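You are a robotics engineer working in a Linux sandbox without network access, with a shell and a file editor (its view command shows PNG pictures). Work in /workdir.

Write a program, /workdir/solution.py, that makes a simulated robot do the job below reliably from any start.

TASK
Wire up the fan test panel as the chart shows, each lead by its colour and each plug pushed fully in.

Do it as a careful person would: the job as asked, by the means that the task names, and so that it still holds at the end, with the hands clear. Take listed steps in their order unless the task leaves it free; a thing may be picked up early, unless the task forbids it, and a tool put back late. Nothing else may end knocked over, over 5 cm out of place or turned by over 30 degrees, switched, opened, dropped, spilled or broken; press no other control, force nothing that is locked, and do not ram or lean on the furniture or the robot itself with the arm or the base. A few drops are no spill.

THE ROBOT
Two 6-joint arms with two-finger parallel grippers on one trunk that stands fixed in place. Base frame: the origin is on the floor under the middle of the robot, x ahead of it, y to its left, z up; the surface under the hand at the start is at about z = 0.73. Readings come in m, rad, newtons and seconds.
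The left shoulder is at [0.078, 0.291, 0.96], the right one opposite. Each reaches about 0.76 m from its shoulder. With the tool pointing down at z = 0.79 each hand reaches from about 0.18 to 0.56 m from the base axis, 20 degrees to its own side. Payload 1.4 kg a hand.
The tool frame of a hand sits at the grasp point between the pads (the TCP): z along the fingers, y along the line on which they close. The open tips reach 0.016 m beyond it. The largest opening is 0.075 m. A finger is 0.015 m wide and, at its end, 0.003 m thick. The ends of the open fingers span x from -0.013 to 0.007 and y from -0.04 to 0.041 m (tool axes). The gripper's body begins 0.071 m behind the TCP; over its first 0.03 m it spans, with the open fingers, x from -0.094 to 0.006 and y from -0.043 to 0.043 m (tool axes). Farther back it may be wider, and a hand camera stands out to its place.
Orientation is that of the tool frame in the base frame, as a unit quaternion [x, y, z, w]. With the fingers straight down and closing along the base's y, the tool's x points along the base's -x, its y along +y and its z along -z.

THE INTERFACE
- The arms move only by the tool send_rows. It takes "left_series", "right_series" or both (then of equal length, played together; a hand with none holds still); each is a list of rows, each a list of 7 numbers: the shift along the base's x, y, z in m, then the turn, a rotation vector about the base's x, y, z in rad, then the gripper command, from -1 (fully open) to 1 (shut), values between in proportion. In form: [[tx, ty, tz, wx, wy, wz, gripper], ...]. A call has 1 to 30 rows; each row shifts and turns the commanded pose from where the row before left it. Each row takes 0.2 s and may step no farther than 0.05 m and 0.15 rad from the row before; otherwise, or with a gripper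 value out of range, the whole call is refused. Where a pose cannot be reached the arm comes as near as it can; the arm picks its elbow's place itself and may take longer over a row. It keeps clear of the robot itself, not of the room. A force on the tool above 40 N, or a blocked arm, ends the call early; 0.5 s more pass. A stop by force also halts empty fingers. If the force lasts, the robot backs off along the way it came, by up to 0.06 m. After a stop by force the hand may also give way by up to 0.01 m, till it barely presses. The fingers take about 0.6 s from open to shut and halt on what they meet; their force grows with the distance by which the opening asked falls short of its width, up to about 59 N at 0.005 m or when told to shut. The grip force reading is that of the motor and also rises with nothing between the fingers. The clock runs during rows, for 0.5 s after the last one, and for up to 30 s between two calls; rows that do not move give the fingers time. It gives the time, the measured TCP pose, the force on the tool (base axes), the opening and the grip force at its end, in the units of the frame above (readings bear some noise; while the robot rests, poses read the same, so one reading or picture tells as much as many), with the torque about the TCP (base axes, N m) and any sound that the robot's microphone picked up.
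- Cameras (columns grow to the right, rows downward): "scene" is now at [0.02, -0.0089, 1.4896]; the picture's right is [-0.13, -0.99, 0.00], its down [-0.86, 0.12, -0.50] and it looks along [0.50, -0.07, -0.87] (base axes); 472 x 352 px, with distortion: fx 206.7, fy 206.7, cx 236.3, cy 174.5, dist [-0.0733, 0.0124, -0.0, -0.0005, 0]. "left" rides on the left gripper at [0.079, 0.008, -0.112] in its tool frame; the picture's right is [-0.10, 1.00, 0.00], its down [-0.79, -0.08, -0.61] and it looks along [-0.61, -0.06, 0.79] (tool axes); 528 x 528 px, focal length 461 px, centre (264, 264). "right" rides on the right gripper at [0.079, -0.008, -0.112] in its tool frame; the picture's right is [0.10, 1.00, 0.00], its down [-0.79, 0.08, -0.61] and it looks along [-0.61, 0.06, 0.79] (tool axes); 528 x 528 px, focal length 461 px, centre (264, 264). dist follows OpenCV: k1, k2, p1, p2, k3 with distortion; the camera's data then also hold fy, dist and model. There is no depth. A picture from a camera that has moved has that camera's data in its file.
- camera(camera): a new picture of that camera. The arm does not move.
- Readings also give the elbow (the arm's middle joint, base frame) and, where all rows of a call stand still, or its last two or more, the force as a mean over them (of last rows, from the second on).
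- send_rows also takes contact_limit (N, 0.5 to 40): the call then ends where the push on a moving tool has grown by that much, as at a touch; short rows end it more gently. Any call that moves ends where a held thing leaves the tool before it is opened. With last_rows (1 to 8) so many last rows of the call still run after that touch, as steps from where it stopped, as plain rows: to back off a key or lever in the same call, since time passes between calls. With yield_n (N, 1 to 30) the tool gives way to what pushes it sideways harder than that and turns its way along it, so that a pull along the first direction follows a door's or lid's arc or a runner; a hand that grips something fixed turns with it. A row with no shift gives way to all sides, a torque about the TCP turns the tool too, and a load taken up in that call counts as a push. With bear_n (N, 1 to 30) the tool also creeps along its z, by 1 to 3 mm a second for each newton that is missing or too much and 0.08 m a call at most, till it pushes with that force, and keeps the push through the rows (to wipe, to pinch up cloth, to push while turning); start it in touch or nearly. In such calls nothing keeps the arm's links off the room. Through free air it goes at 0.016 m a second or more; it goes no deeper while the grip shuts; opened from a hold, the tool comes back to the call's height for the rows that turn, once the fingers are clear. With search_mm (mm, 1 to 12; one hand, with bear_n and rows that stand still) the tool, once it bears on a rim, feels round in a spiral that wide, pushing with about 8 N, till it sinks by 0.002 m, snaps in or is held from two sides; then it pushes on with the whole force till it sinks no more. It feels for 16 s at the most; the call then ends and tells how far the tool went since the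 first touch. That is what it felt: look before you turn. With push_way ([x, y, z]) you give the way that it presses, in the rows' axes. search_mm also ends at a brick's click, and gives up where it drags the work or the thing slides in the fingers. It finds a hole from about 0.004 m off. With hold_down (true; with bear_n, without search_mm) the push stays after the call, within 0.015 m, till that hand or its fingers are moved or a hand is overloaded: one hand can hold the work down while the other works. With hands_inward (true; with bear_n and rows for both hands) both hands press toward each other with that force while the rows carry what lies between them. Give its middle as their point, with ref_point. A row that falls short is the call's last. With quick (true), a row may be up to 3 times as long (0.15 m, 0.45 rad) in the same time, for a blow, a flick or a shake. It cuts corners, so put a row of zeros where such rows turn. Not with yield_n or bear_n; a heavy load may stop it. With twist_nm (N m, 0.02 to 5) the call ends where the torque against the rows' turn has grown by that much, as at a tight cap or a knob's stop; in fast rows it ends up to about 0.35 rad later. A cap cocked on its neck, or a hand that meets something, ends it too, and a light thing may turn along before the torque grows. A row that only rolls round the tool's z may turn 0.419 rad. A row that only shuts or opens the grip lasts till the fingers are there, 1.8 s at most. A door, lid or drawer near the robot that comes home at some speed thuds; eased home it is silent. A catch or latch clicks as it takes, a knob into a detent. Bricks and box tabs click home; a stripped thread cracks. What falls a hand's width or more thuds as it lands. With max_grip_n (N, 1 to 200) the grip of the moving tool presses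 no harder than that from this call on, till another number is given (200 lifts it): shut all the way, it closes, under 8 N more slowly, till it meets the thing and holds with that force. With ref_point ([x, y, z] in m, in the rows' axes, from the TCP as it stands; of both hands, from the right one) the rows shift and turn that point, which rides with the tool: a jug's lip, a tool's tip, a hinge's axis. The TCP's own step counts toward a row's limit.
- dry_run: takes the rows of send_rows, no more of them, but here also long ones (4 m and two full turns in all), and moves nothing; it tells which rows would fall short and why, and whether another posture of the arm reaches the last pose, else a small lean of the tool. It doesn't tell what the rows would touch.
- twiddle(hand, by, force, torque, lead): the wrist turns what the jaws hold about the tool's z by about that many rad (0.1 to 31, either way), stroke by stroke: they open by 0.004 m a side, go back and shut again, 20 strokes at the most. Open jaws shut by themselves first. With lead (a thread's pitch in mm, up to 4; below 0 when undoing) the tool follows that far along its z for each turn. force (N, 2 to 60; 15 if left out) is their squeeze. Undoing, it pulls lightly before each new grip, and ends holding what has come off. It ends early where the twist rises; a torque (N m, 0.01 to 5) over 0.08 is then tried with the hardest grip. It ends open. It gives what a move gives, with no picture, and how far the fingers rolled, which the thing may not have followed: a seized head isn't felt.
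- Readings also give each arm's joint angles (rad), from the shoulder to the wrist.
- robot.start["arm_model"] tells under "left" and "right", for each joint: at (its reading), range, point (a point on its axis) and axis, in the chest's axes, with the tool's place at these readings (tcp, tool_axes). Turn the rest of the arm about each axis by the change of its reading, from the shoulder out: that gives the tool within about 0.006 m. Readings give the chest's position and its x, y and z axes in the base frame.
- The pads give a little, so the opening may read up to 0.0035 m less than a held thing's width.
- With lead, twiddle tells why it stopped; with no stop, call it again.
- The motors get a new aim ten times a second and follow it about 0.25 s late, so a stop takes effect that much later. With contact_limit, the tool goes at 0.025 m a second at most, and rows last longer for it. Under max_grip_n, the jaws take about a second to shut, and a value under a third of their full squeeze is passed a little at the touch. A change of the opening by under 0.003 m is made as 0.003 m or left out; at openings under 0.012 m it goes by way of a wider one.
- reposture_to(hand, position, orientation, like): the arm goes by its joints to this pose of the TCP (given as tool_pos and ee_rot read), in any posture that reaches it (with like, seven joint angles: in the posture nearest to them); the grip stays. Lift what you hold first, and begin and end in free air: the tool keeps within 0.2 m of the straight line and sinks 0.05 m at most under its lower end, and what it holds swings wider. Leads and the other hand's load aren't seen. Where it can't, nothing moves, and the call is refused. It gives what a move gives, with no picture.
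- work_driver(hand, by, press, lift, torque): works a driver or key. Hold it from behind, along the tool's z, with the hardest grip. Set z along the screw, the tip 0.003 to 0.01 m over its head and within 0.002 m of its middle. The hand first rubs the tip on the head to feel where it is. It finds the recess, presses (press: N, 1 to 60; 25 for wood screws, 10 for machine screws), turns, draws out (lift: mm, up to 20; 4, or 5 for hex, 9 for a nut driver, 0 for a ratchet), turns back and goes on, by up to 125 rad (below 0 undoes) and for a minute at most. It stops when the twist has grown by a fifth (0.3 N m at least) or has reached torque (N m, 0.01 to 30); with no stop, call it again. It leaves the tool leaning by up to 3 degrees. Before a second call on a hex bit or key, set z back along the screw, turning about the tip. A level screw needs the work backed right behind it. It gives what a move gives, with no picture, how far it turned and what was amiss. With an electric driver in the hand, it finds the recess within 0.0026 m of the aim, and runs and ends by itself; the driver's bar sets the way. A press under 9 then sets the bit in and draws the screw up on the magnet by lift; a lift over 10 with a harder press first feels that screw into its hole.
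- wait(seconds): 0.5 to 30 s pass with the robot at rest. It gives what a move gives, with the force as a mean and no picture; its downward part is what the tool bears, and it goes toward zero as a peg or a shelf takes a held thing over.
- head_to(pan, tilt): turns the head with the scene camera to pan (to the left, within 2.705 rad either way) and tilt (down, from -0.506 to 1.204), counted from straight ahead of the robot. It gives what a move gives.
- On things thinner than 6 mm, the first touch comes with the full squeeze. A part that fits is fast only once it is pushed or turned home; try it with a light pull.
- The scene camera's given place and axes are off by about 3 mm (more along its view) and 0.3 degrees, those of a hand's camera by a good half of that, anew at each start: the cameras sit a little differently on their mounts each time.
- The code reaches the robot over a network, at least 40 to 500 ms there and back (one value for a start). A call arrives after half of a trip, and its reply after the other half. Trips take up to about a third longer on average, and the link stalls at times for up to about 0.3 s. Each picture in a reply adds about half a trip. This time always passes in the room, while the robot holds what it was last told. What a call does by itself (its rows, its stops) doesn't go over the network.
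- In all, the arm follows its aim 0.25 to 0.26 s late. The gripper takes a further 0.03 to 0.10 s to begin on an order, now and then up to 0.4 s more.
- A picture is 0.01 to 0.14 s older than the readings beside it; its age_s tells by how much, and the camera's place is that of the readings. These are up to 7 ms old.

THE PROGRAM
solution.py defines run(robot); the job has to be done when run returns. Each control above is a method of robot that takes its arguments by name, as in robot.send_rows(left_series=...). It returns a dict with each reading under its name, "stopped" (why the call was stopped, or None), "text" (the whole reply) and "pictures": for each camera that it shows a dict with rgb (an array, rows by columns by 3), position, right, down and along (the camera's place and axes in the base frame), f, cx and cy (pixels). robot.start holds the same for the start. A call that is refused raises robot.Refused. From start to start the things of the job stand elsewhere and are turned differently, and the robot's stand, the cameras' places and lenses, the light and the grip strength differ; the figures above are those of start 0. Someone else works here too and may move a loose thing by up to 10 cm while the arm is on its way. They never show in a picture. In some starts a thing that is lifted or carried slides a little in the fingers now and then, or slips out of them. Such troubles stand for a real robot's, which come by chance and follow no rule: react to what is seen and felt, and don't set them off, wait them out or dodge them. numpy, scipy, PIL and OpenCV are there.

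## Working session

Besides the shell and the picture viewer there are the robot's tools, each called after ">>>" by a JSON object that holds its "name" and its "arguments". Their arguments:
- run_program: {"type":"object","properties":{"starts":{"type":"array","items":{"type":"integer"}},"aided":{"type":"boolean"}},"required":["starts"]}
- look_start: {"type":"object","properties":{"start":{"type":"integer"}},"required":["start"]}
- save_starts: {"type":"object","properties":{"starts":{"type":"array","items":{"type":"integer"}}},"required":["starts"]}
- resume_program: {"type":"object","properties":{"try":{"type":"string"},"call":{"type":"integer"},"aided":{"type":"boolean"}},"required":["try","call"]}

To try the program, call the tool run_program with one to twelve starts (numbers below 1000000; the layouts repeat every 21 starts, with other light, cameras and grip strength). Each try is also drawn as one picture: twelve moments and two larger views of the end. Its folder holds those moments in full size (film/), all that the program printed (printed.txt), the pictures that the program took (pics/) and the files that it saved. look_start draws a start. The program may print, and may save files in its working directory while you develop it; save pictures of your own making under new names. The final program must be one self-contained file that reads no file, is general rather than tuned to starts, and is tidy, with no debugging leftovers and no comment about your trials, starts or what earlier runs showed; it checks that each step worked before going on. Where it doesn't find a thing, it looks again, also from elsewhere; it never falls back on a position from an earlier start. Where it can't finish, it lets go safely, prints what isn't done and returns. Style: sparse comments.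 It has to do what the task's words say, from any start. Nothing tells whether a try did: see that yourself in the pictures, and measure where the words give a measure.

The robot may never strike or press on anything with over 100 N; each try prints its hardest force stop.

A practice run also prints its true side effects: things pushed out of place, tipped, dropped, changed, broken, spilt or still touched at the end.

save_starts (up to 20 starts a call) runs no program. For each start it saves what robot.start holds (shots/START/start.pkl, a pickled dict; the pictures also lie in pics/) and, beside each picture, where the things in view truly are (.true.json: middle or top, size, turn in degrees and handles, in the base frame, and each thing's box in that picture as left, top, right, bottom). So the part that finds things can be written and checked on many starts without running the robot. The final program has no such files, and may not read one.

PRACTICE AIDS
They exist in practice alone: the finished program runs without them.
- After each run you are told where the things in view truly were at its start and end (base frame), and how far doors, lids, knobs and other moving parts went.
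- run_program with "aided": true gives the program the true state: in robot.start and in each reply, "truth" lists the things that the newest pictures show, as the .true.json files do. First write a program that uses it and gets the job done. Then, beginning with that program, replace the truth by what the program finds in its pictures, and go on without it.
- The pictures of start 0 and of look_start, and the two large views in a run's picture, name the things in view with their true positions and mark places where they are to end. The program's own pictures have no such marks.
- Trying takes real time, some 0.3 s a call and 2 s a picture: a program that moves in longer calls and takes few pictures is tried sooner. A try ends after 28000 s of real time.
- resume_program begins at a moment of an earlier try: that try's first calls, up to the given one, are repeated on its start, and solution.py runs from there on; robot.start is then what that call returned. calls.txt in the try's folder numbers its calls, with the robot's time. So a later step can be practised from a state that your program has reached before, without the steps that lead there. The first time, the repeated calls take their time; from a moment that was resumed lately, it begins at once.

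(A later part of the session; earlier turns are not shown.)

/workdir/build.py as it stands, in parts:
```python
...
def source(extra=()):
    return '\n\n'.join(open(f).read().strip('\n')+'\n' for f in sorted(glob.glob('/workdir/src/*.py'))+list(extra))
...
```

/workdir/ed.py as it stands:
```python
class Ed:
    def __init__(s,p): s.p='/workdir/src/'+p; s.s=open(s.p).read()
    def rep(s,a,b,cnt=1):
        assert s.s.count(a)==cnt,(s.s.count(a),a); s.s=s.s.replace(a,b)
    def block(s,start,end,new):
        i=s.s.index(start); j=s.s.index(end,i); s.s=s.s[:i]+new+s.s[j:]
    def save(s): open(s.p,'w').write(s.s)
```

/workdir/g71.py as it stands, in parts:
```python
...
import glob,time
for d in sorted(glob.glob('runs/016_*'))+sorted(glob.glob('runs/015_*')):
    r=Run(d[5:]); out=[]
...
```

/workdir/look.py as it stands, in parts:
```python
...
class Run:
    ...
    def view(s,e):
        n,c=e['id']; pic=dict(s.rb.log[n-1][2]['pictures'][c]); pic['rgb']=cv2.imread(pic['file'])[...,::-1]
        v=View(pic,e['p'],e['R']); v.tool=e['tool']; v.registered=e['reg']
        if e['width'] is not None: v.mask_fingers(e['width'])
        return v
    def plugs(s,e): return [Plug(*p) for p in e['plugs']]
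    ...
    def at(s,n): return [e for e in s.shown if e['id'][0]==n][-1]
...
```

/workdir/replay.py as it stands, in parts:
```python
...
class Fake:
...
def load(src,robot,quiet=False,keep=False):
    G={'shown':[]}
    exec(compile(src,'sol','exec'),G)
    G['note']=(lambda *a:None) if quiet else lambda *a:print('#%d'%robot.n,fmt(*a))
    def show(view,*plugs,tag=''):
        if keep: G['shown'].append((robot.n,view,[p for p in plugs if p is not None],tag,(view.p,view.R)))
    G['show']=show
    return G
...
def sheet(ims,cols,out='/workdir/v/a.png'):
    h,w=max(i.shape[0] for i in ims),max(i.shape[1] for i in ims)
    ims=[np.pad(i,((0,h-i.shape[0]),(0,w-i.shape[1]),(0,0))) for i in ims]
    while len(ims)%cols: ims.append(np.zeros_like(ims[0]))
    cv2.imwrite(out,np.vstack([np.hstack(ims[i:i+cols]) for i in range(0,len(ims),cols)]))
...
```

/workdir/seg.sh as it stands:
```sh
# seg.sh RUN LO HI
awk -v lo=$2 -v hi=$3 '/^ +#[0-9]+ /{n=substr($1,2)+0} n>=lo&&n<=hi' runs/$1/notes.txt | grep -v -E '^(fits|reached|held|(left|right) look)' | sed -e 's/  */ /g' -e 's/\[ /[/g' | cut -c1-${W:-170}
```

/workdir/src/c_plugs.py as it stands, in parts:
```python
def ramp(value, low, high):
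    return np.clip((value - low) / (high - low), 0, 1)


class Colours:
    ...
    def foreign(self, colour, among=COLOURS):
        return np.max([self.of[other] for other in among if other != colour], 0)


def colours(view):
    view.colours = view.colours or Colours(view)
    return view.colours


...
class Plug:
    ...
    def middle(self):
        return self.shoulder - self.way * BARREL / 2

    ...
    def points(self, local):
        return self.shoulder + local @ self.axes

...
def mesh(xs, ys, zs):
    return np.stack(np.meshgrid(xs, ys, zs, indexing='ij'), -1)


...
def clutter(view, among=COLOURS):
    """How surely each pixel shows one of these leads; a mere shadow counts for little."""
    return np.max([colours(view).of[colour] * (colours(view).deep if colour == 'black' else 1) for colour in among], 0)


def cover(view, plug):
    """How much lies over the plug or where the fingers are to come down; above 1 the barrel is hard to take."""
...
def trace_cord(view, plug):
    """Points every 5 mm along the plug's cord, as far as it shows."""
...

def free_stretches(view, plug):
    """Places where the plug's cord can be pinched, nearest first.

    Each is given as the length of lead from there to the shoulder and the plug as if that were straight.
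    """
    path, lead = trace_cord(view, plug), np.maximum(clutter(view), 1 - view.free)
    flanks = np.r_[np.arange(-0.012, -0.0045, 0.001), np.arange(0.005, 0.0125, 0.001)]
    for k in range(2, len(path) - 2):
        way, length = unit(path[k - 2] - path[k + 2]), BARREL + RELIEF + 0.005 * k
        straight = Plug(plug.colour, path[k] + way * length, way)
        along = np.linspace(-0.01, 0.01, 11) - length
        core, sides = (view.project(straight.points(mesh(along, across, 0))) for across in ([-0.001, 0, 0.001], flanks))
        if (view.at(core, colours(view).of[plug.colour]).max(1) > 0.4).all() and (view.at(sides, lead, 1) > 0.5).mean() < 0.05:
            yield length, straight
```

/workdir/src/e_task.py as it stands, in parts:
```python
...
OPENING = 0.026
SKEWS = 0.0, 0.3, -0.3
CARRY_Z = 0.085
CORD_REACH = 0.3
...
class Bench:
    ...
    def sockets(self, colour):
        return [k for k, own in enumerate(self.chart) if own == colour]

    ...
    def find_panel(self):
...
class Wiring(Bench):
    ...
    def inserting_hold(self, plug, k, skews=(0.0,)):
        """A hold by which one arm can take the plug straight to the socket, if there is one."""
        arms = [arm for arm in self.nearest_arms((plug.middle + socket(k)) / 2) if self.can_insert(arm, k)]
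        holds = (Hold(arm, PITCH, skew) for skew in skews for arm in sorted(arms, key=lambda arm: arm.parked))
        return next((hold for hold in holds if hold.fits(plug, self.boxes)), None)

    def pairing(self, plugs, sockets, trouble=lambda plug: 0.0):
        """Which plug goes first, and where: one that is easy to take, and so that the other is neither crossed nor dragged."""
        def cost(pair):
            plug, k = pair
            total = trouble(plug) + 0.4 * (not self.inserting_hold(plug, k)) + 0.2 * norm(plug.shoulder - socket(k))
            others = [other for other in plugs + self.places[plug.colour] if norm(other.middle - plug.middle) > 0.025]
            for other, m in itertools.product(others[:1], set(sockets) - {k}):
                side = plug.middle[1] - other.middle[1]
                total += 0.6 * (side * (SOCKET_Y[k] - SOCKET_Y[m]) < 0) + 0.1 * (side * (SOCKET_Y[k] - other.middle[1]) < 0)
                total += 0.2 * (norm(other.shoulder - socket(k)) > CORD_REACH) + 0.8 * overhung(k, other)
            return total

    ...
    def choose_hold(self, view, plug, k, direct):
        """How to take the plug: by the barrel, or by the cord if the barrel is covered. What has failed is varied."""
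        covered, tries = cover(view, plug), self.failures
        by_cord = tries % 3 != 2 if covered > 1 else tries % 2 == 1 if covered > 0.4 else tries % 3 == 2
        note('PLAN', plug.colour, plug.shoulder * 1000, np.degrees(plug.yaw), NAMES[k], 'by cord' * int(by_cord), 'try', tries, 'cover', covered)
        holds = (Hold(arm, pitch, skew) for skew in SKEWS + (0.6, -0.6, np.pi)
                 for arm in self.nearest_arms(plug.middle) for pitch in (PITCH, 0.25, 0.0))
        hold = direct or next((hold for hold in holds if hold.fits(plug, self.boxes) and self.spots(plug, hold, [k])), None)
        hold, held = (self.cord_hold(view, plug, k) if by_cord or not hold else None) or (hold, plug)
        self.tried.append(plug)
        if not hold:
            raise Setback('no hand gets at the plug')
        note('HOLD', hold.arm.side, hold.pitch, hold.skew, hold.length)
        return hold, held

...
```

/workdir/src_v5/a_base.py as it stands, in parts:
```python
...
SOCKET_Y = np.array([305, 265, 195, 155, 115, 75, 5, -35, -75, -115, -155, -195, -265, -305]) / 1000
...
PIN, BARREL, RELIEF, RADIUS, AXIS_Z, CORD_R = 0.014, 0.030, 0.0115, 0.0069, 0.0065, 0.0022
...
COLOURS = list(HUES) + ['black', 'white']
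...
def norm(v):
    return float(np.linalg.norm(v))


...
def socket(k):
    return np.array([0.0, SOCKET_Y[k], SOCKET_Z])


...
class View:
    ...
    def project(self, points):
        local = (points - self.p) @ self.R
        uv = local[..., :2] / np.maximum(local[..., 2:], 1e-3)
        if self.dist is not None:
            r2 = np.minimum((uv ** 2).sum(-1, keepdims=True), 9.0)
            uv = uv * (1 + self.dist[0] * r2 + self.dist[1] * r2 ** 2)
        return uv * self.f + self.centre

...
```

View /workdir/v/a.png

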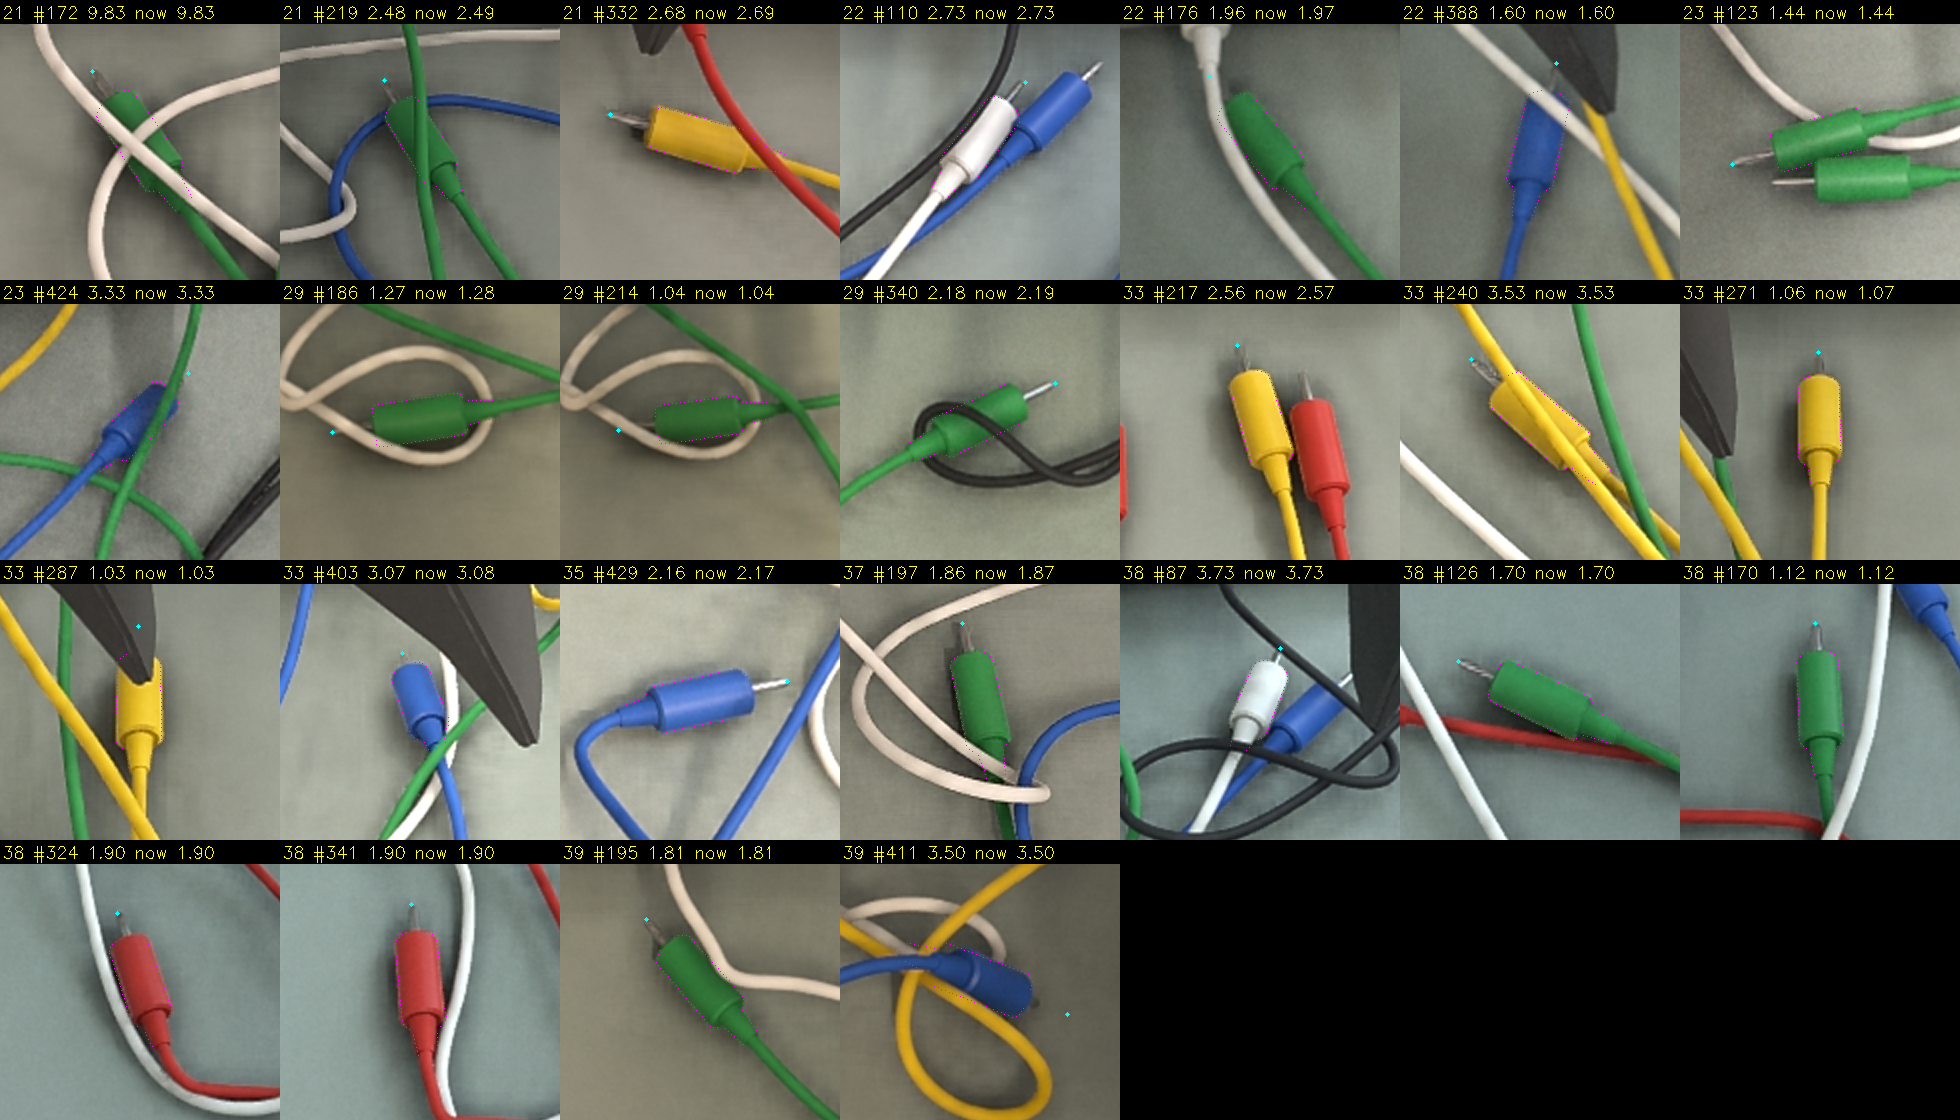

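```bash
cd /workdir && cat > g87.py <<'E'
from look import *
ims=[]
for name,n in (('024_start33',271),('024_start33',287),('024_start35',429),('024_start23',123)):
    r=Run(name); m=0
    for l in open(r.d+'/notes.txt'):
        w=l.split()
        if w and w[0][0]=='#': m=int(w[0][1:])
        if w and w[0]=='PLAN' and m==n:
            p=np.array(l.split('[')[1].split(']')[0].split(),float)/1000
    e=[e for e in r.shown if e['id'][0]==n and e['tag'].startswith('lying')][-1]; v=r.view(e)
    plug=min(r.plugs(e),key=lambda q:norm(q.shoulder-p))
    uv = v.project(plug.points(mesh(np.arange(-0.036, -0.003, 0.001), np.arange(-0.015, 0.0151, 0.001), 0)))
    print(name,n,{c:int((v.at(uv,clutter(v,[c])*v.free)>0.5).sum()) for c in COLOURS if c!=plug.colour}, cover(v,plug))
    c=v.project(plug.middle).astype(int); 
    def crop(a):
        a=a[max(c[1]-70,0):c[1]+70,max(c[0]-70,0):c[0]+70][::-1,::-1]
        a=a if a.ndim==3 else np.dstack([a*255]*3)
        return cv2.resize(a.astype(np.uint8),(280,280),interpolation=0)
    ims+=[crop(v.rgb[...,::-1]),crop(clutter(v,[plug.colour])),crop(clutter(v,['black'])),crop(clutter(v,['white']))]
sheet(ims,4)
E
python3 g87.py
```

```text
024_start33 271 {'red': 0, 'orange': 0, 'green': 0, 'blue': 0, 'black': 78, 'white': 0} 1.0666666666666667
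024_start33 287 {'red': 0, 'orange': 0, 'green': 0, 'blue': 0, 'black': 60, 'white': 0} 1.0333333333333334
024_start35 429 {'red': 0, 'orange': 0, 'yellow': 0, 'green': 0, 'black': 0, 'white': 0} 2.1666666666666665
024_start23 123 {'red': 0, 'orange': 0, 'yellow': 0, 'blue': 0, 'black': 21, 'white': 45} 1.4444444444444444
```

View /workdir/v/a.png

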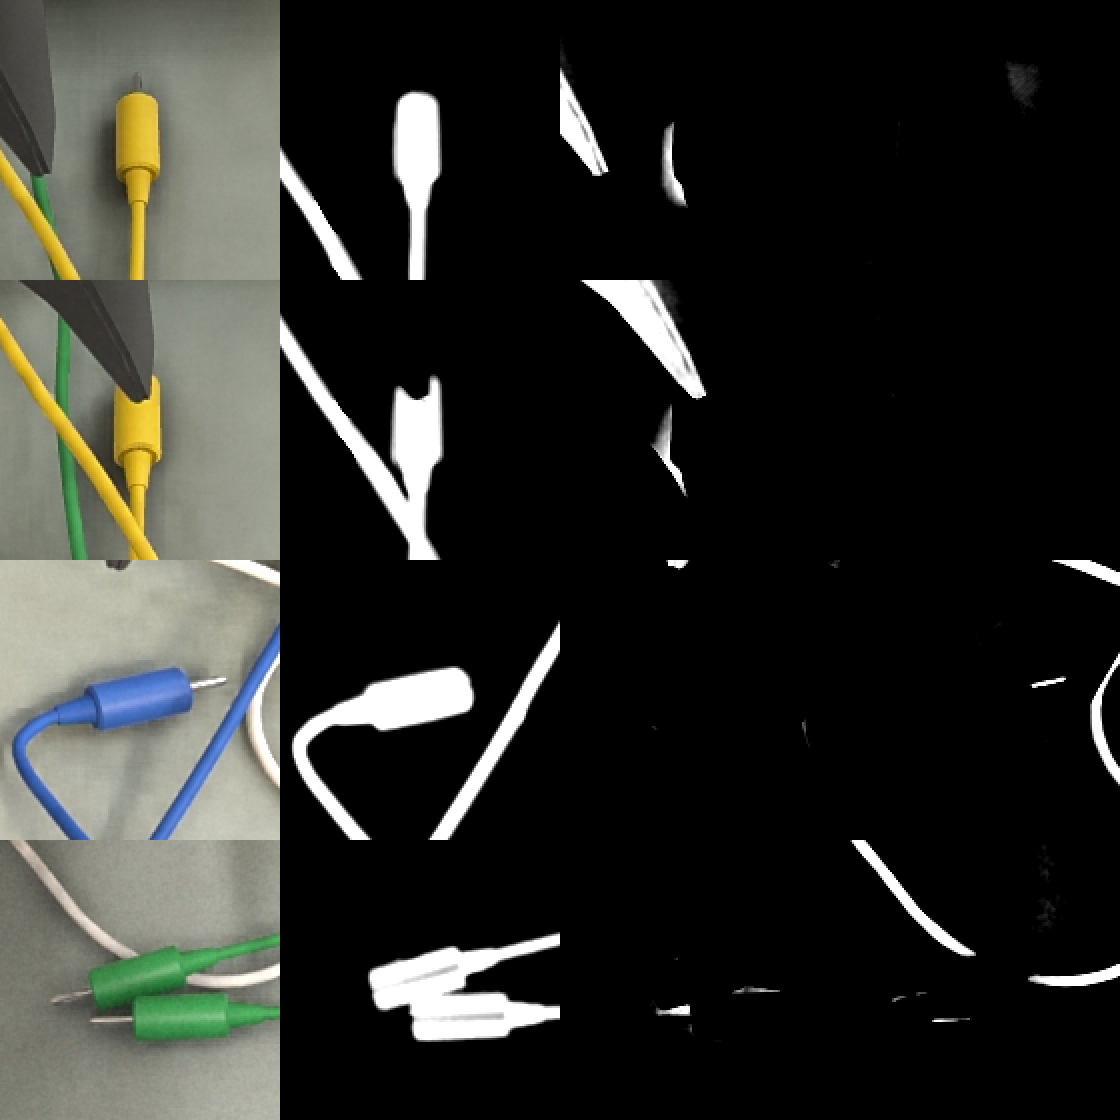

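```bash
cd /workdir && cp -r src src_v6 && cat g83.py && cat > x9.py <<'E'
from ed import Ed
e=Ed('e_task.py')
e.rep("SKEWS = 0.0, 0.3, -0.3\n","SKEWS = 0.0, 0.3, -0.3, 0.6, -0.6\n")
e.rep("for skew in SKEWS + (0.6, -0.6, np.pi)\n","for skew in SKEWS + (np.pi,)\n")
e.rep("+ 0.1 * (side * (SOCKET_Y[k] - other.middle[1]) < 0)","+ 0.35 * (side * (SOCKET_Y[k] - other.middle[1]) < 0)")
e.rep("total += 0.2 * (norm(other.shoulder - socket(k)) > CORD_REACH) + 0.8","total += 0.5 * ramp(norm(other.shoulder - socket(k)), 0.33, 0.43) + 0.8")
e.rep("""        covered, tries = cover(view, plug), self.failures
""","""        tries = self.failures
        covered = cover(view, plug) / (1 + 0.3 * max(self.steps - tries - 1, 0))
""")
e.save()
E
python3 x9.py; sed -n 1,80p src/a_base.py
```

```text
import re,glob,numpy as np,collections,sys
NAMES = 'L N IN 1 2 3 COM LOW MID HIGH AUX RUN A B'.split()
SY = dict(zip(NAMES,[305, 265, 195, 155, 115, 75, 5, -35, -75, -115, -155, -195, -265, -305]))
rows=collections.defaultdict(list)
for d in sorted(glob.glob('runs/01[456]_*')+glob.glob('runs/02[4-9]_*')):
    plans=collections.defaultdict(list); found=None; cur=None
    for l in open(d+'/notes.txt'):
        w=l.split()
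        if not w: continue
        if w[0]=='found': found=[np.array(x.split(),float) for x in re.findall(r'\[([^\]]*)\]',l)]
        if w[0]=='PLAN':
            p=np.array(l.split('[')[1].split(']')[0].split(),float); rest=l.split(']')[1].split()
            cur=dict(p=p,yaw=float(rest[0]),k=([x for x in rest[1:] if x in SY]+['L'])[0],found=found,ok=False,cord='by cord' in l,hoist=False); plans[w[1]].append(cur)
        if w[0]=='RESULT' and cur: cur['ok']=True; cur['k']=w[1]
        if w[0]=='HOIST' and cur: cur['hoist']=True
    for c,ps in plans.items():
        a=ps[0]
        if not a['ok'] or len(ps)<2 or a['hoist']: continue
        o=[f for f in a['found'] if np.hypot(*(f[:2]-a['p'][:2]))>25]
        if not o: continue
        o=o[0]; side=a['p'][1]-o[1]; passes=side*(SY[a['k']]-o[1])<0; dist=np.hypot(o[0],o[1]-SY[a['k']])
        b=ps[1]
        rows[c].append((passes,dist,'%s %s d%d: moved %d yaw %d->%d x %d steps %d%s'%(d[5:].replace('_start','/'),a['k'],dist,np.hypot(*(b['p'][:2]-o[:2]-15*np.array([np.cos(np.radians(b['yaw'])),np.sin(np.radians(b['yaw']))]))),o[3],b['yaw'],b['p'][0],len(ps)-1,'C'*b['cord']),len(ps)-1))
for c in sys.argv[1:]:
    for ps in (False,True):
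        r=sorted([x for x in rows[c] if x[0]==ps],key=lambda x:x[1]); print(c,'passes' if ps else 'no pass',len(r),'mean steps %.2f'%np.mean([min(x[3],4) for x in r] or [0]))
        for x in (r if not ps else [x for x in r if x[3]>1]): print('    ',x[2])
"""Wires up the fan test panel.

Work is done in the panel's frame: the origin lies on the table under the middle of the
socket face, x points into the panel, y to the left, z up. A plug is given by the middle
of its shoulder (where the pin leaves the barrel) and the direction of its pin.
"""
import itertools

import cv2
import numpy as np
from scipy.ndimage import gaussian_filter, gaussian_filter1d, map_coordinates, maximum_filter
from scipy.optimize import linear_sum_assignment
from scipy.spatial.transform import Rotation

TABLE_Z = 0.73
X, Y, Z = np.eye(3)

NAMES = 'L N IN 1 2 3 COM LOW MID HIGH AUX RUN A B'.split()
SOCKET_Y = np.array([305, 265, 195, 155, 115, 75, 5, -35, -75, -115, -155, -195, -265, -305]) / 1000
SOCKET_Z, SOCKET_R = 0.042, 0.0075
GROUPS = [(0, 1), (2, 5), (6, 11), (12, 13)]
FRAME_SIDE, FRAME_TOP, FRAME_BOTTOM = 0.0266, 0.0851, 0.0182
# The panel's case, the parts on top of it and its feet.
PANEL = [np.array([[0, -0.34, 0], [0.11, 0.34, 0.092]]), np.array([[0.017, -0.33, 0], [0.11, 0.33, 0.155]]),
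         np.array([[0.008, -0.36, 0], [0.11, 0.36, 0.008]])]
TABLE = np.array([[-0.34, -0.53, -0.01], [0.2, 0.66, 0.02]])
WALL = np.array([[-1, 0.66, 0], [1, 1, 1]])

PIN, BARREL, RELIEF, RADIUS, AXIS_Z, CORD_R = 0.014, 0.030, 0.0115, 0.0069, 0.0065, 0.0022
HUES = {'red': 28, 'orange': 57, 'yellow': 81, 'green': 170, 'blue': 245}
COLOURS = list(HUES) + ['black', 'white']

JOINTS = [0, 1, 3, 4, 5, 6]
STICTION = np.array([5, 12, 9, 8, 5, 6]) / 1000
STIFFNESS = np.array([75, 75, 75, 10, 10, 10])
PLAY = 0.0028
MOUNT = {'left': ([0.079, 0.0078, -0.1119], [-0.49642, -0.54776, 1.60167]),
         'right': ([0.079, -0.0078, -0.1119], [-0.53348, -0.48403, 1.41548])}
# One shut finger as the hand camera sees it, in tool axes.
FINGER = np.array([[8, 23, -68], [7, 23, -54], [6, 7, -10], [6, 2.1, 16], [5.5, 0.1, 16.5],
                   [-7.5, 1, 19.5], [-46, 1.8, -26], [-60, 2, -62]]) / 1000
FINGER_PAD = np.array([[7, 23, -54], [5.5, 0.1, 16.5], [5, 4, -52], [6, 4, -70]]) / 1000
GAP = 0.075
# The back of a hand camera, in tool axes, has to stay ahead of the robot's stand or above it.
CAMERA_BACK, STAND_X = np.array([0.1, 0, -0.12]), 0.178


def turn(w):
    return Rotation.from_rotvec(w).as_matrix()


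def rotvec(R):
    return Rotation.from_matrix(R).as_rotvec()


def unit(v):
    return v / np.linalg.norm(v, axis=-1, keepdims=True)


def norm(v):
    return float(np.linalg.norm(v))


def wrap(a):
    return (a + np.pi) % (2 * np.pi) - np.pi


def heading(yaw):
    return np.array([np.cos(yaw), np.sin(yaw), 0.0])


def attitude(yaw, pitch):
    """Tool axes with the fingers leaning forward from straight down by pitch."""
    return turn(Z * yaw) @ turn(-Y * pitch) @ np.diag([-1.0, 1.0, -1.0])


def on_face(y, z):
    y, z = np.broadcast_arrays(y, z)
    return np.stack([np.zeros(y.shape), y, z], -1)
```

```bash
cd /workdir && cat replay.py | head -60; sed -n 1,30p g85.py
```

```text
import pickle,glob,sys,os,build,numpy as np,cv2
np.set_printoptions(suppress=True,linewidth=200,precision=2)
class End(BaseException): pass
class Fake:
    class Refused(Exception): pass
    def __init__(s,d,upto=10**9):
        s.start,s.log=pickle.load(open(d+'/log.pkl','rb')); s.n=0; s.upto=upto
        files={c:[f for f in sorted(glob.glob(f'{d}/pics/*_{c}.png'),key=lambda f:int(os.path.basename(f).split('_')[0])) if not os.path.basename(f).startswith('000_')] for c in ('left','right','scene')}
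        for name,k,r in s.log:
            if isinstance(r,dict):
                for c,p in r['pictures'].items(): p['file']=files[c].pop(0)
    def __getattr__(s,name):
        def call(**k):
            if s.n>=min(len(s.log),s.upto) or s.log[s.n][0]!=name: print('replay ends at',s.n,name); raise End
            r=s.log[s.n][2]; s.n+=1
            if isinstance(r,str): raise s.Refused(r)
            return {**r,'pictures':{c:{**p,'rgb':cv2.imread(p['file'])[...,::-1].copy()} for c,p in r['pictures'].items()}}
        return call
def fmt(*a): return ' '.join(np.array2string(np.asarray(x),precision=2,suppress_small=True,max_line_width=200) if isinstance(x,np.ndarray) else '%.3f'%x if isinstance(x,float) else str(x) for x in a)
def load(src,robot,quiet=False,keep=False):
    G={'shown':[]}
    exec(compile(src,'sol','exec'),G)
    G['note']=(lambda *a:None) if quiet else lambda *a:print('#%d'%robot.n,fmt(*a))
    def show(view,*plugs,tag=''):
        if keep: G['shown'].append((robot.n,view,[p for p in plugs if p is not None],tag,(view.p,view.R)))
    G['show']=show
    return G
def render(G,item,crop=None,scale=2):
    n,v,plugs,tag,(v.p,v.R)=item
    hand=v.dist is None; H,W=v.grey.shape
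    im=v.rgb[...,::-1].astype(np.uint8); im=cv2.resize(im[::-1,::-1] if hand else im,None,fx=scale,fy=scale,interpolation=cv2.INTER_CUBIC)
    px=lambda u:tuple(np.round((((np.array([W,H])-.5-u) if hand else u+.5)*scale-.5)).clip(-9999,9999).astype(int).tolist())
    for pl in plugs:
        pts,_=G['plug_outline'](v,pl)
        for u in v.project(pl.points(pts)): cv2.circle(im,px(u),0 if scale<3 else 1,(255,0,255),-1)
        cv2.circle(im,px(v.project(pl.shoulder+pl.way*.014)),2,(255,255,0),-1)
    for k in range(14): cv2.drawMarker(im,px(v.project(G['socket'](k))),(0,255,0),0,5)
    if crop: im=im[crop[1]*scale:crop[3]*scale,crop[0]*scale:crop[2]*scale].copy()
    cv2.putText(im,f'#{n} {tag}'+('' if v.registered or not hand else ' UNREG'),(5,18),0,.6,(0,255,255),2)
    return im
def sheet(ims,cols,out='/workdir/v/a.png'):
    h,w=max(i.shape[0] for i in ims),max(i.shape[1] for i in ims)
    ims=[np.pad(i,((0,h-i.shape[0]),(0,w-i.shape[1]),(0,0))) for i in ims]
    while len(ims)%cols: ims.append(np.zeros_like(ims[0]))
    cv2.imwrite(out,np.vstack([np.hstack(ims[i:i+cols]) for i in range(0,len(ims),cols)]))
def replay(d,upto=10**9,own=False,extra=(),quiet=False):
    rb=Fake(d,upto)
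    src=open(d+'/solution.py').read().split('import pickle as _pickle')[0] if own else build.source(extra)
    G=load(src,rb,quiet)
    try: G['run'](rb)
    except End: pass
    return G,rb
import re,glob,sys
for d in sorted(glob.glob('runs/'+sys.argv[1])):
    n=0;cur=None
    for l in open(d+'/notes.txt'):
        w=l.split()
        if not w: continue
        if w[0][0]=='#': n=int(w[0][1:])
        if w[0]=='PLAN':
            if cur: print(cur)
            cur=None; plan=w[1]+' '+l.split(']')[1].split()[0]
        if w[0]=='HOLD' and float(w[3])!=0 and w[4]=='None': cur='%s #%d %s %s'%(d[5:],n,plan,' '.join(w[1:4])); first=True
        if cur:
            if w[0]=='fits' and first: cur+=' fit '+w[1][:4]+' '+w[2][:4]; first=False
            if w[0] in('SLID',): cur+=' SLID'+re.sub(r'\s+',' ',l[4:].strip())
            if w[0] in ('test','seat'): cur+=' '+w[0][0]
            if w[0] in ('MOVE','RESULT','SETBACK'): cur+=' '+' '.join(w[:1] if w[0]=='MOVE' else w[:6])
    if cur: print(cur)
```

```bash
cd /workdir && cat > g88.py <<'E'
from replay import *
import collections
res=collections.defaultdict(list)
for d in sorted(glob.glob('runs/024_*')+glob.glob('runs/016_*'))[::2]:
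    rb=Fake(d); G=load(build.source(),rb,True); job=G['Wiring'](rb)
    try: job.find_panel()
    except End: continue
    for arm in job.arms: arm.parked=True
    out=[]
    for c in ('yellow','red','green','black','white','blue','orange'):
        pl=[G['Plug'](c,p.shoulder,p.way) for p in job.places[c][:2]]
        if len(pl)<2: continue
        p,k=job.pairing(pl,job.sockets(c)); o=[q for q in pl if q is not p][0]
        side=p.middle[1]-o.middle[1]; ps=side*(G['SOCKET_Y'][k]-o.middle[1])<0
        h=job.inserting_hold(p,k,G['SKEWS'])
        out.append('%s %s>%s%s d%d%s'%(c[:3],'L' if side>0 else 'R',G['NAMES'][k],'P'*int(ps),1000*np.linalg.norm(o.shoulder-G['socket'](k)),'' if h else '!'))
    print(d[5:].replace('_start','/'),'%.2f'%job.calibration.x[1],' | '.join(out))
E
python3 g88.py
```

```text
016/10 0.05 yel L>2P d221 | red L>L d105 | gre R>HIGH d261 | bla R>B d273 | whi L>1 d330 | blu R>COMP d212 | ora L>AUX d313
016/12 0.05 yel L>2P d147 | red L>L d121 | gre L>3 d150 | bla R>B d376 | whi L>1 d305 | blu R>COMP d212 | ora L>AUX d291
016/14 0.10 yel L>2P d256 | red R>IN d143 | gre R>HIGH d310 | bla R>B d356 | whi L>1 d342 | blu L>N d567 | ora L>AUX d274
016/2 -0.00 yel L>2P d288 | red R>IN d133 | gre L>3 d153 | bla R>B d377 | whi L>1 d264 | blu R>COMP d246 | ora R>AP d229
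016/4 0.05 yel L>2P d263 | red L>L d159 | gre R>HIGH d265 | bla R>B d322 | whi L>1 d324 | blu R>COMP d249 | ora L>AUX d288
016/6 0.05 yel L>2P d283 | red R>IN d188 | gre R>HIGH d317 | bla R>B d342 | whi L>1 d302 | blu R>COMP d234 | ora L>AUX d284
024/21 0.00 yel L>2P d294 | red R>IN d144 | gre R>HIGH d287 | bla R>B d356 | whi L>1 d340 | blu R>COMP d270 | ora L>AUX d269
024/23 -0.00 yel L>2P d286 | red R>IN d132 | gre L>3 d151 | bla R>B d375 | whi L>1 d264 | blu R>COMP d246 | ora R>AP d229
024/29 0.05 yel L>2P d266 | red L>L d158 | gre L>3 d192 | bla R>B d375 | whi L>1 d319 | blu R>COMP d260 | ora L>AUX d288
024/33 0.05 yel L>2P d144 | red L>L d124 | gre R>HIGH d272 | bla R>B d374 | whi L>1 d308 | blu R>COMP d210 | ora L>AUX d290
024/37 0.20 yel L>2P d292 | red L>L d220 | gre R>HIGH d290 | bla L>RUNP d182 | whi L>1 d339 | blu R>COMP d254 | ora L>AUX d266
024/39 0.10 yel L>2P d276 | red R>IN d178 | gre R>HIGH d333 | bla R>B d366 | whi L>1 d327 | blu L>N d562 | ora L>AUX d227
```

```bash
cd /workdir && sed 's#build.source()#"\\n\\n".join(open(f).read() for f in sorted(glob.glob("src_v6/*.py")))#' g88.py > g88b.py && python3 g88b.py; python3 g83.py blue | cut -c1-110
```

```text
016/10 0.05 yel L>2P d221 | red L>L d105 | gre R>HIGH d261 | bla R>B d273 | whi R>LOWP d116 | blu R>COMP d212 | ora R>AP d143
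016/12 0.05 yel L>2P d147 | red L>L d121 | gre L>3 d150 | bla L>RUNP d202 | whi L>1 d305 | blu R>COMP d212 | ora L>AUX d291
016/14 0.10 yel L>2P d256 | red R>IN d143 | gre R>HIGH d310 | bla L>RUNP d185 | whi R>LOWP d141 | blu L>N d567 | ora L>AUX d274
016/2 -0.00 yel L>2P d288 | red R>IN d133 | gre L>3 d153 | bla L>RUNP d216 | whi L>1 d264 | blu R>COMP d246 | ora R>AP d229
016/4 0.05 yel L>2P d263 | red L>L d159 | gre R>HIGH d265 | bla L>RUNP d168 | whi R>LOWP d125 | blu R>COMP d249 | ora L>AUX d288
016/6 0.05 yel L>2P d283 | red R>IN d188 | gre R>HIGH d317 | bla L>RUNP d189 | whi L>1 d302 | blu R>COMP d234 | ora L>AUX d284
024/21 0.00 yel L>2P d294 | red R>IN d144 | gre L>3P d88 | bla L>RUNP d179 | whi R>LOWP d131 | blu R>COMP d270 | ora L>AUX d269
024/23 -0.00 yel L>2P d286 | red R>IN d132 | gre L>3 d151 | bla L>RUNP d213 | whi L>1 d264 | blu R>COMP d246 | ora R>AP d229
024/29 0.05 yel L>2P d266 | red L>L d158 | gre L>3 d192 | bla L>RUNP d202 | whi R>LOWP d86 | blu R>COMP d260 | ora L>AUX d288
024/33 0.05 yel L>2P d144 | red L>L d124 | gre R>HIGH d272 | bla L>RUNP d200 | whi L>1 d308 | blu R>COMP d210 | ora L>AUX d290
024/37 0.20 yel L>2P d292 | red L>L d220 | gre R>HIGH d290 | bla L>RUNP d182 | whi R>LOWP d110 | blu R>COMP d254 | ora L>AUX d266
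024/39 0.10 yel L>2P d276 | red R>IN d178 | gre L>3P d98 | bla R>B d366 | whi L>1 d327 | blu L>N d562 | ora L>AUX d227
blue no pass 11 mean steps 1.45
     014/10 COM d279: moved 5 yaw -5->-47 x -86 steps 1
     014/1 COM d289: moved 5 yaw -59->-66 x -75 steps 2
     014/2 COM d292: moved 4 yaw 29->-19 x -95 steps 3
     014/7 COM d296: moved 3 yaw -1->-38 x -103 steps 1
     014/9 COM d297: moved 8 yaw 6->-42 x -44 steps 3
     014/6 COM d306: moved 9 yaw -22->-74 x -168 steps 1
     014/8 COM d306: moved 8 yaw 28->-53 x -122 steps 1
     014/4 COM d311: moved 7 yaw -25->-59 x -127 steps 1
     014/3 COM d315: moved 9 yaw 33->-34 x -116 steps 1
     014/11 COM d324: moved 2 yaw -13->-46 x -139 steps 1
     014/5 COM d324: moved 9 yaw -2->-58 x -112 steps 1
blue passes 2 mean steps 2.50
     016/12 N d383: moved 30 yaw -86->-89 x -123 steps 6
```

```bash
cd /workdir && cat > g89.py <<'E'
from look import *
def trace2(view, plug):
    own = colours(view).of[plug.colour] * view.free
    doubt = np.where(view.free > 0, 0.8 - 0.65 * colours(view).foreign(plug.colour), 0.04)
    cost = gaussian_filter((1 - own) * doubt, 2.0)
    paths, yaws, scores = plug.points(-X * (BARREL + RELIEF))[None, None], np.array([plug.yaw + np.pi]), np.zeros(1)
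    paths[..., 2] = 2 * CORD_R
    bends = np.linspace(-0.36, 0.36, 9)
    for _ in range(40):
        yaws = (yaws[:, None] + bends).ravel()
        paths = np.repeat(paths, len(bends), 0)
        ends = paths[:, -1] + 0.005 * np.c_[np.cos(yaws), np.sin(yaws), 0 * yaws]
        scores = (scores[:, None] + BEND * bends ** 2).ravel() + view.at(view.project(ends), cost, 0.1)
        order = np.argsort(scores)
        keep = order[np.sort(np.unique(np.round(np.c_[ends[order] / 0.0012, yaws[order] / 0.12]), axis=0, return_index=True)[1])[:120]]
        paths, yaws, scores = np.concatenate([paths, ends[:, None]], 1)[keep], yaws[keep], scores[keep]
    uv = view.project(paths[0])
    return paths[0, :1 + np.argmax(np.cumsum(view.at(uv, own) * 0.5 - view.at(uv, cost, 0.1)))]
BEND=float(sys.argv[2])
ims=[];tot=0
for d in sorted(glob.glob('runs/'+sys.argv[1])):
    r=Run(d[5:]); seen=set()
    for e in r.shown:
        if e['tag']=='cord' and e['id'] not in seen:
            seen.add(e['id']); v=r.view(e); pl=r.plugs(e)[0]; tot+=1
            a,b=trace_cord(v,pl),trace2(v,pl); n=min(len(a),len(b),25)
            if np.linalg.norm(a[:n]-b[:n],axis=1).max()<0.006 and (min(len(a),25)-min(len(b),25))**2<30: continue
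            im=np.ascontiguousarray(v.rgb[...,::-1].astype(np.uint8))
            for path,c in((a,(255,0,255)),(b,(255,255,0))):
                for u in v.project(path): cv2.circle(im,tuple(np.round(u).clip(-999,999).astype(int).tolist()),2,c,-1)
            im=cv2.resize(im[::-1,::-1][100:],None,fx=.75,fy=.75,interpolation=cv2.INTER_AREA)
            cv2.putText(im,'%s #%d %s'%(d[5:].replace('_start','/'),e['id'][0],pl.colour),(2,18),0,0.55,(0,255,255),2); ims.append(im)
print(len(ims),tot); sheet(ims[int(sys.argv[3]):][:20],5)
E
python3 g89.py '024_*' 4 0
```

```text
14 58
```

View /workdir/v/a.png

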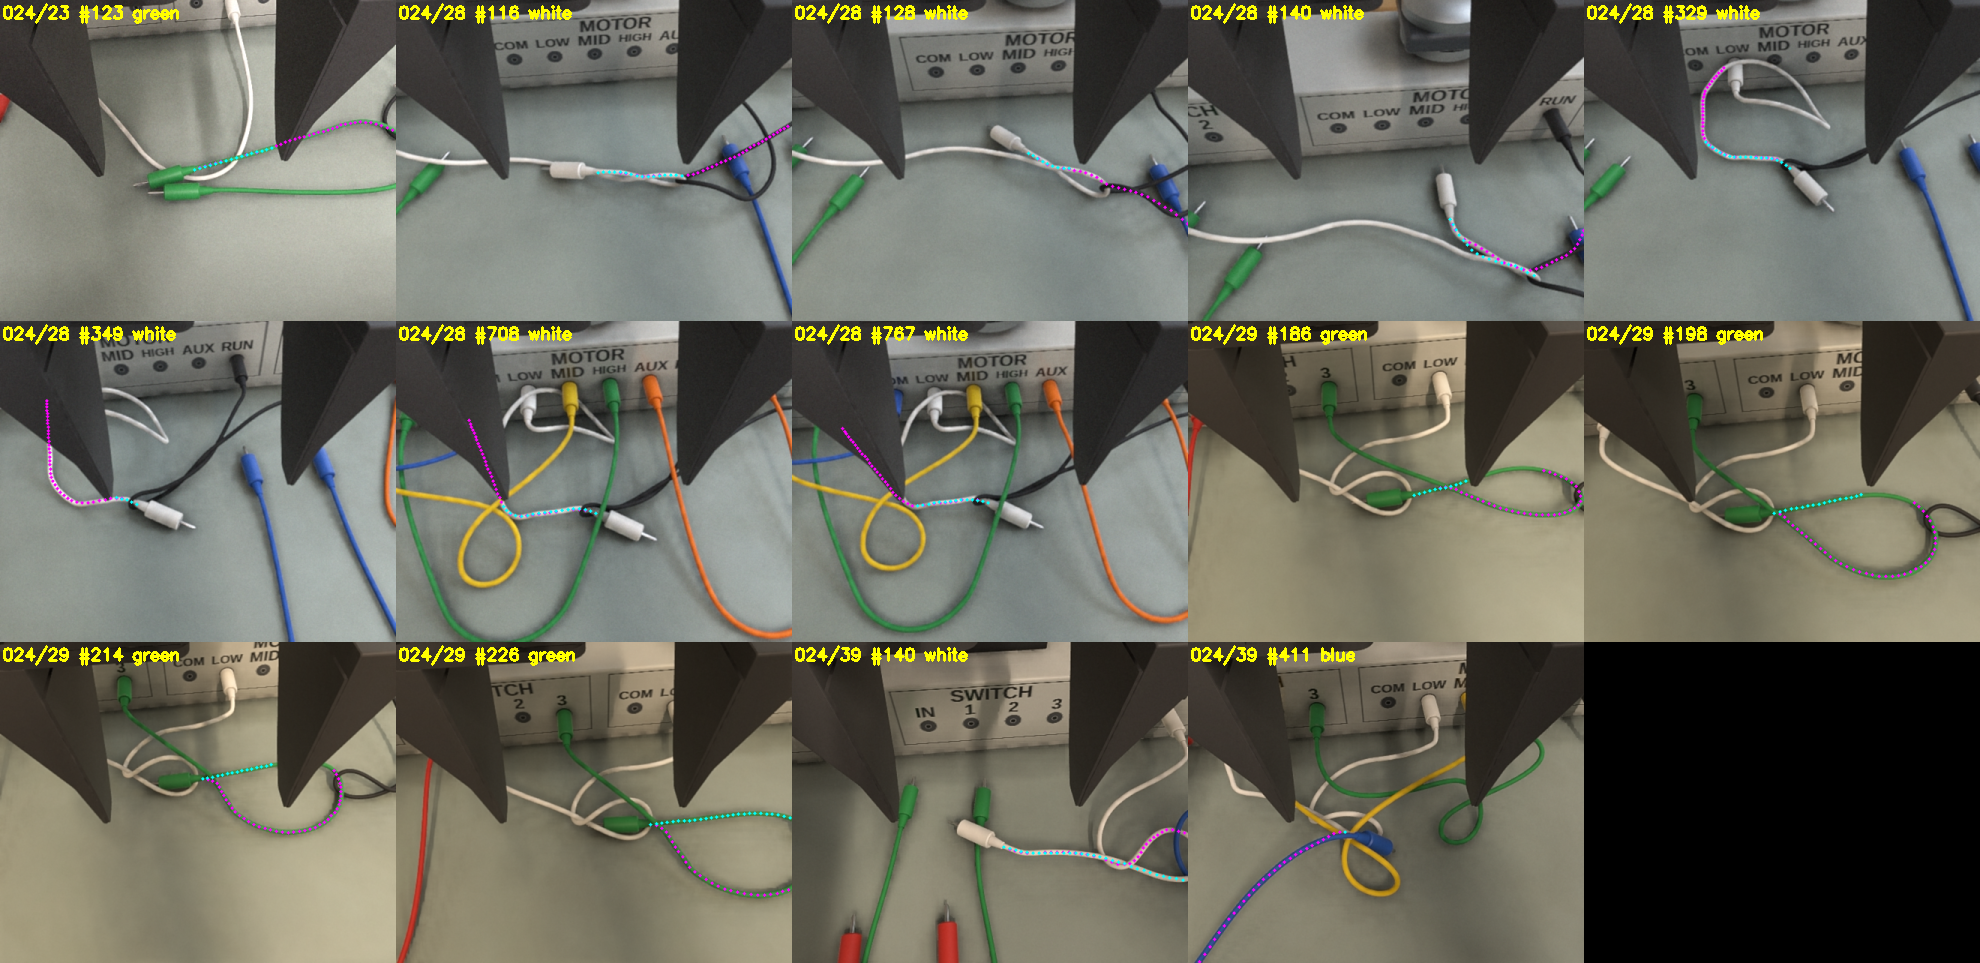

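```bash
cd /workdir && cat > x9.py <<'E'
from ed import Ed
e=Ed('c_plugs.py')
e.block("    own = colours(view).of[plug.colour]\n    hidden = np.maximum","def free_stretches",'''    own = colours(view).of[plug.colour] * view.free
    cost = gaussian_filter((1 - own) * np.where(view.free > 0, 0.8 - 0.65 * colours(view).foreign(plug.colour), 0.055), 2.0)
    paths, yaws, costs = plug.points(-X * (BARREL + RELIEF))[None, None], np.array([plug.yaw + np.pi]), np.zeros(1)
    paths[..., 2] = 2 * CORD_R
    bends = np.linspace(-0.36, 0.36, 9)
    for _ in range(40):
        yaws = (yaws[:, None] + bends).ravel()
        paths = np.repeat(paths, len(bends), 0)
        ends = paths[:, -1] + 0.005 * np.c_[np.cos(yaws), np.sin(yaws), 0 * yaws]
        costs = (costs[:, None] + 4 * bends ** 2).ravel() + view.at(view.project(ends), cost, 0.1)
        order = np.argsort(costs)
        cells = np.round(np.c_[ends[order] / 0.0012, yaws[order] / 0.12])
        keep = order[np.sort(np.unique(cells, axis=0, return_index=True)[1])[:120]]
        paths, yaws, costs = np.concatenate([paths, ends[:, None]], 1)[keep], yaws[keep], costs[keep]
    uv = view.project(paths[0])
    return paths[0, :1 + np.argmax(np.cumsum(0.5 * view.at(uv, own) - view.at(uv, cost, 0.1)))]


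''')
e.save()
E
python3 x9.py; W=170 sh seg.sh 024_start35 372 400 | grep -v '^ *left at\|^ *right at' | head -70
```

```text
 #372 camera t=None 
 #373 send_rows t=570.1 
 #374 camera t=None 
 #375 send_rows t=572.0 
 #376 send_rows t=573.8 
 #377 send_rows t=574.9 
 #378 camera t=None 
steer [-7.07 -0.67 -4.44] error [0.12 0.45]
 #379 send_rows t=577.0 
 #380 camera t=None 
touch [13.22 -0.79 9.74]
slide 13.217 9.738
 #381 send_rows t=578.7 
slide 12.854 10.130
 #382 send_rows t=579.7 
slide 12.831 8.851
 #383 send_rows t=580.7 
slide 12.777 8.078
 #384 send_rows t=581.6 
slide 12.730 6.963
 #385 send_rows t=582.6 
slide 12.786 6.142
 #386 send_rows t=583.5 
 #387 send_rows t=586.7 
test N touched 12.657 tip [11.44 0.01 3.39] False
 #388 send_rows t=588.9 stopped in row 8 (left hand): the force on the tool passed its limit at 40 N (the readings are from after the stop); the commanded pose is now the
TROUBLE stopped in row 8 (left hand): the force on the tool passed its limit at 40 N (the readings are from after the stop); the commanded pose is now the measured one []
 #389 reposture_to t=589.9 
seat 23 tip [10.89 -1.49 5.14] 
 #390 send_rows t=594.8 
seat 21 tip [14.35 -1.43 4.59] 
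 #391 send_rows t=597.0 stopped in row 8 (left hand): the force on the tool passed its limit at 40 N (the readings are from after the stop); the commanded pose is now the
TROUBLE stopped in row 8 (left hand): the force on the tool passed its limit at 40 N (the readings are from after the stop); the commanded pose is now the measured one []
 #392 reposture_to t=598.0 
seat 27 tip [9.52 -1.96 4.29] 
 #393 send_rows t=601.6 stopped in row 15 (left hand): the arm was blocked; the commanded pose is now the measured one
TROUBLE stopped in row 15 (left hand): the arm was blocked; the commanded pose is now the measured one []
 #394 reposture_to t=602.6 
seat 22 tip [8.57 -1.98 4.98] 
 #395 send_rows t=604.9 stopped in row 8 (left hand): the force on the tool passed its limit at 45 N (the readings are from after the stop); the commanded pose is now the
TROUBLE stopped in row 8 (left hand): the force on the tool passed its limit at 45 N (the readings are from after the stop); the commanded pose is now the measured one []
 #396 reposture_to t=605.8 
seat 31 tip [5.94 -2.39 14.7 ] 
RESULT N False
SETBACK the plug did not go in
 #397 send_rows t=607.8 
 #398 send_rows t=609.1 
 #399 send_rows t=610.5 
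 #400 send_rows t=612.8 
```

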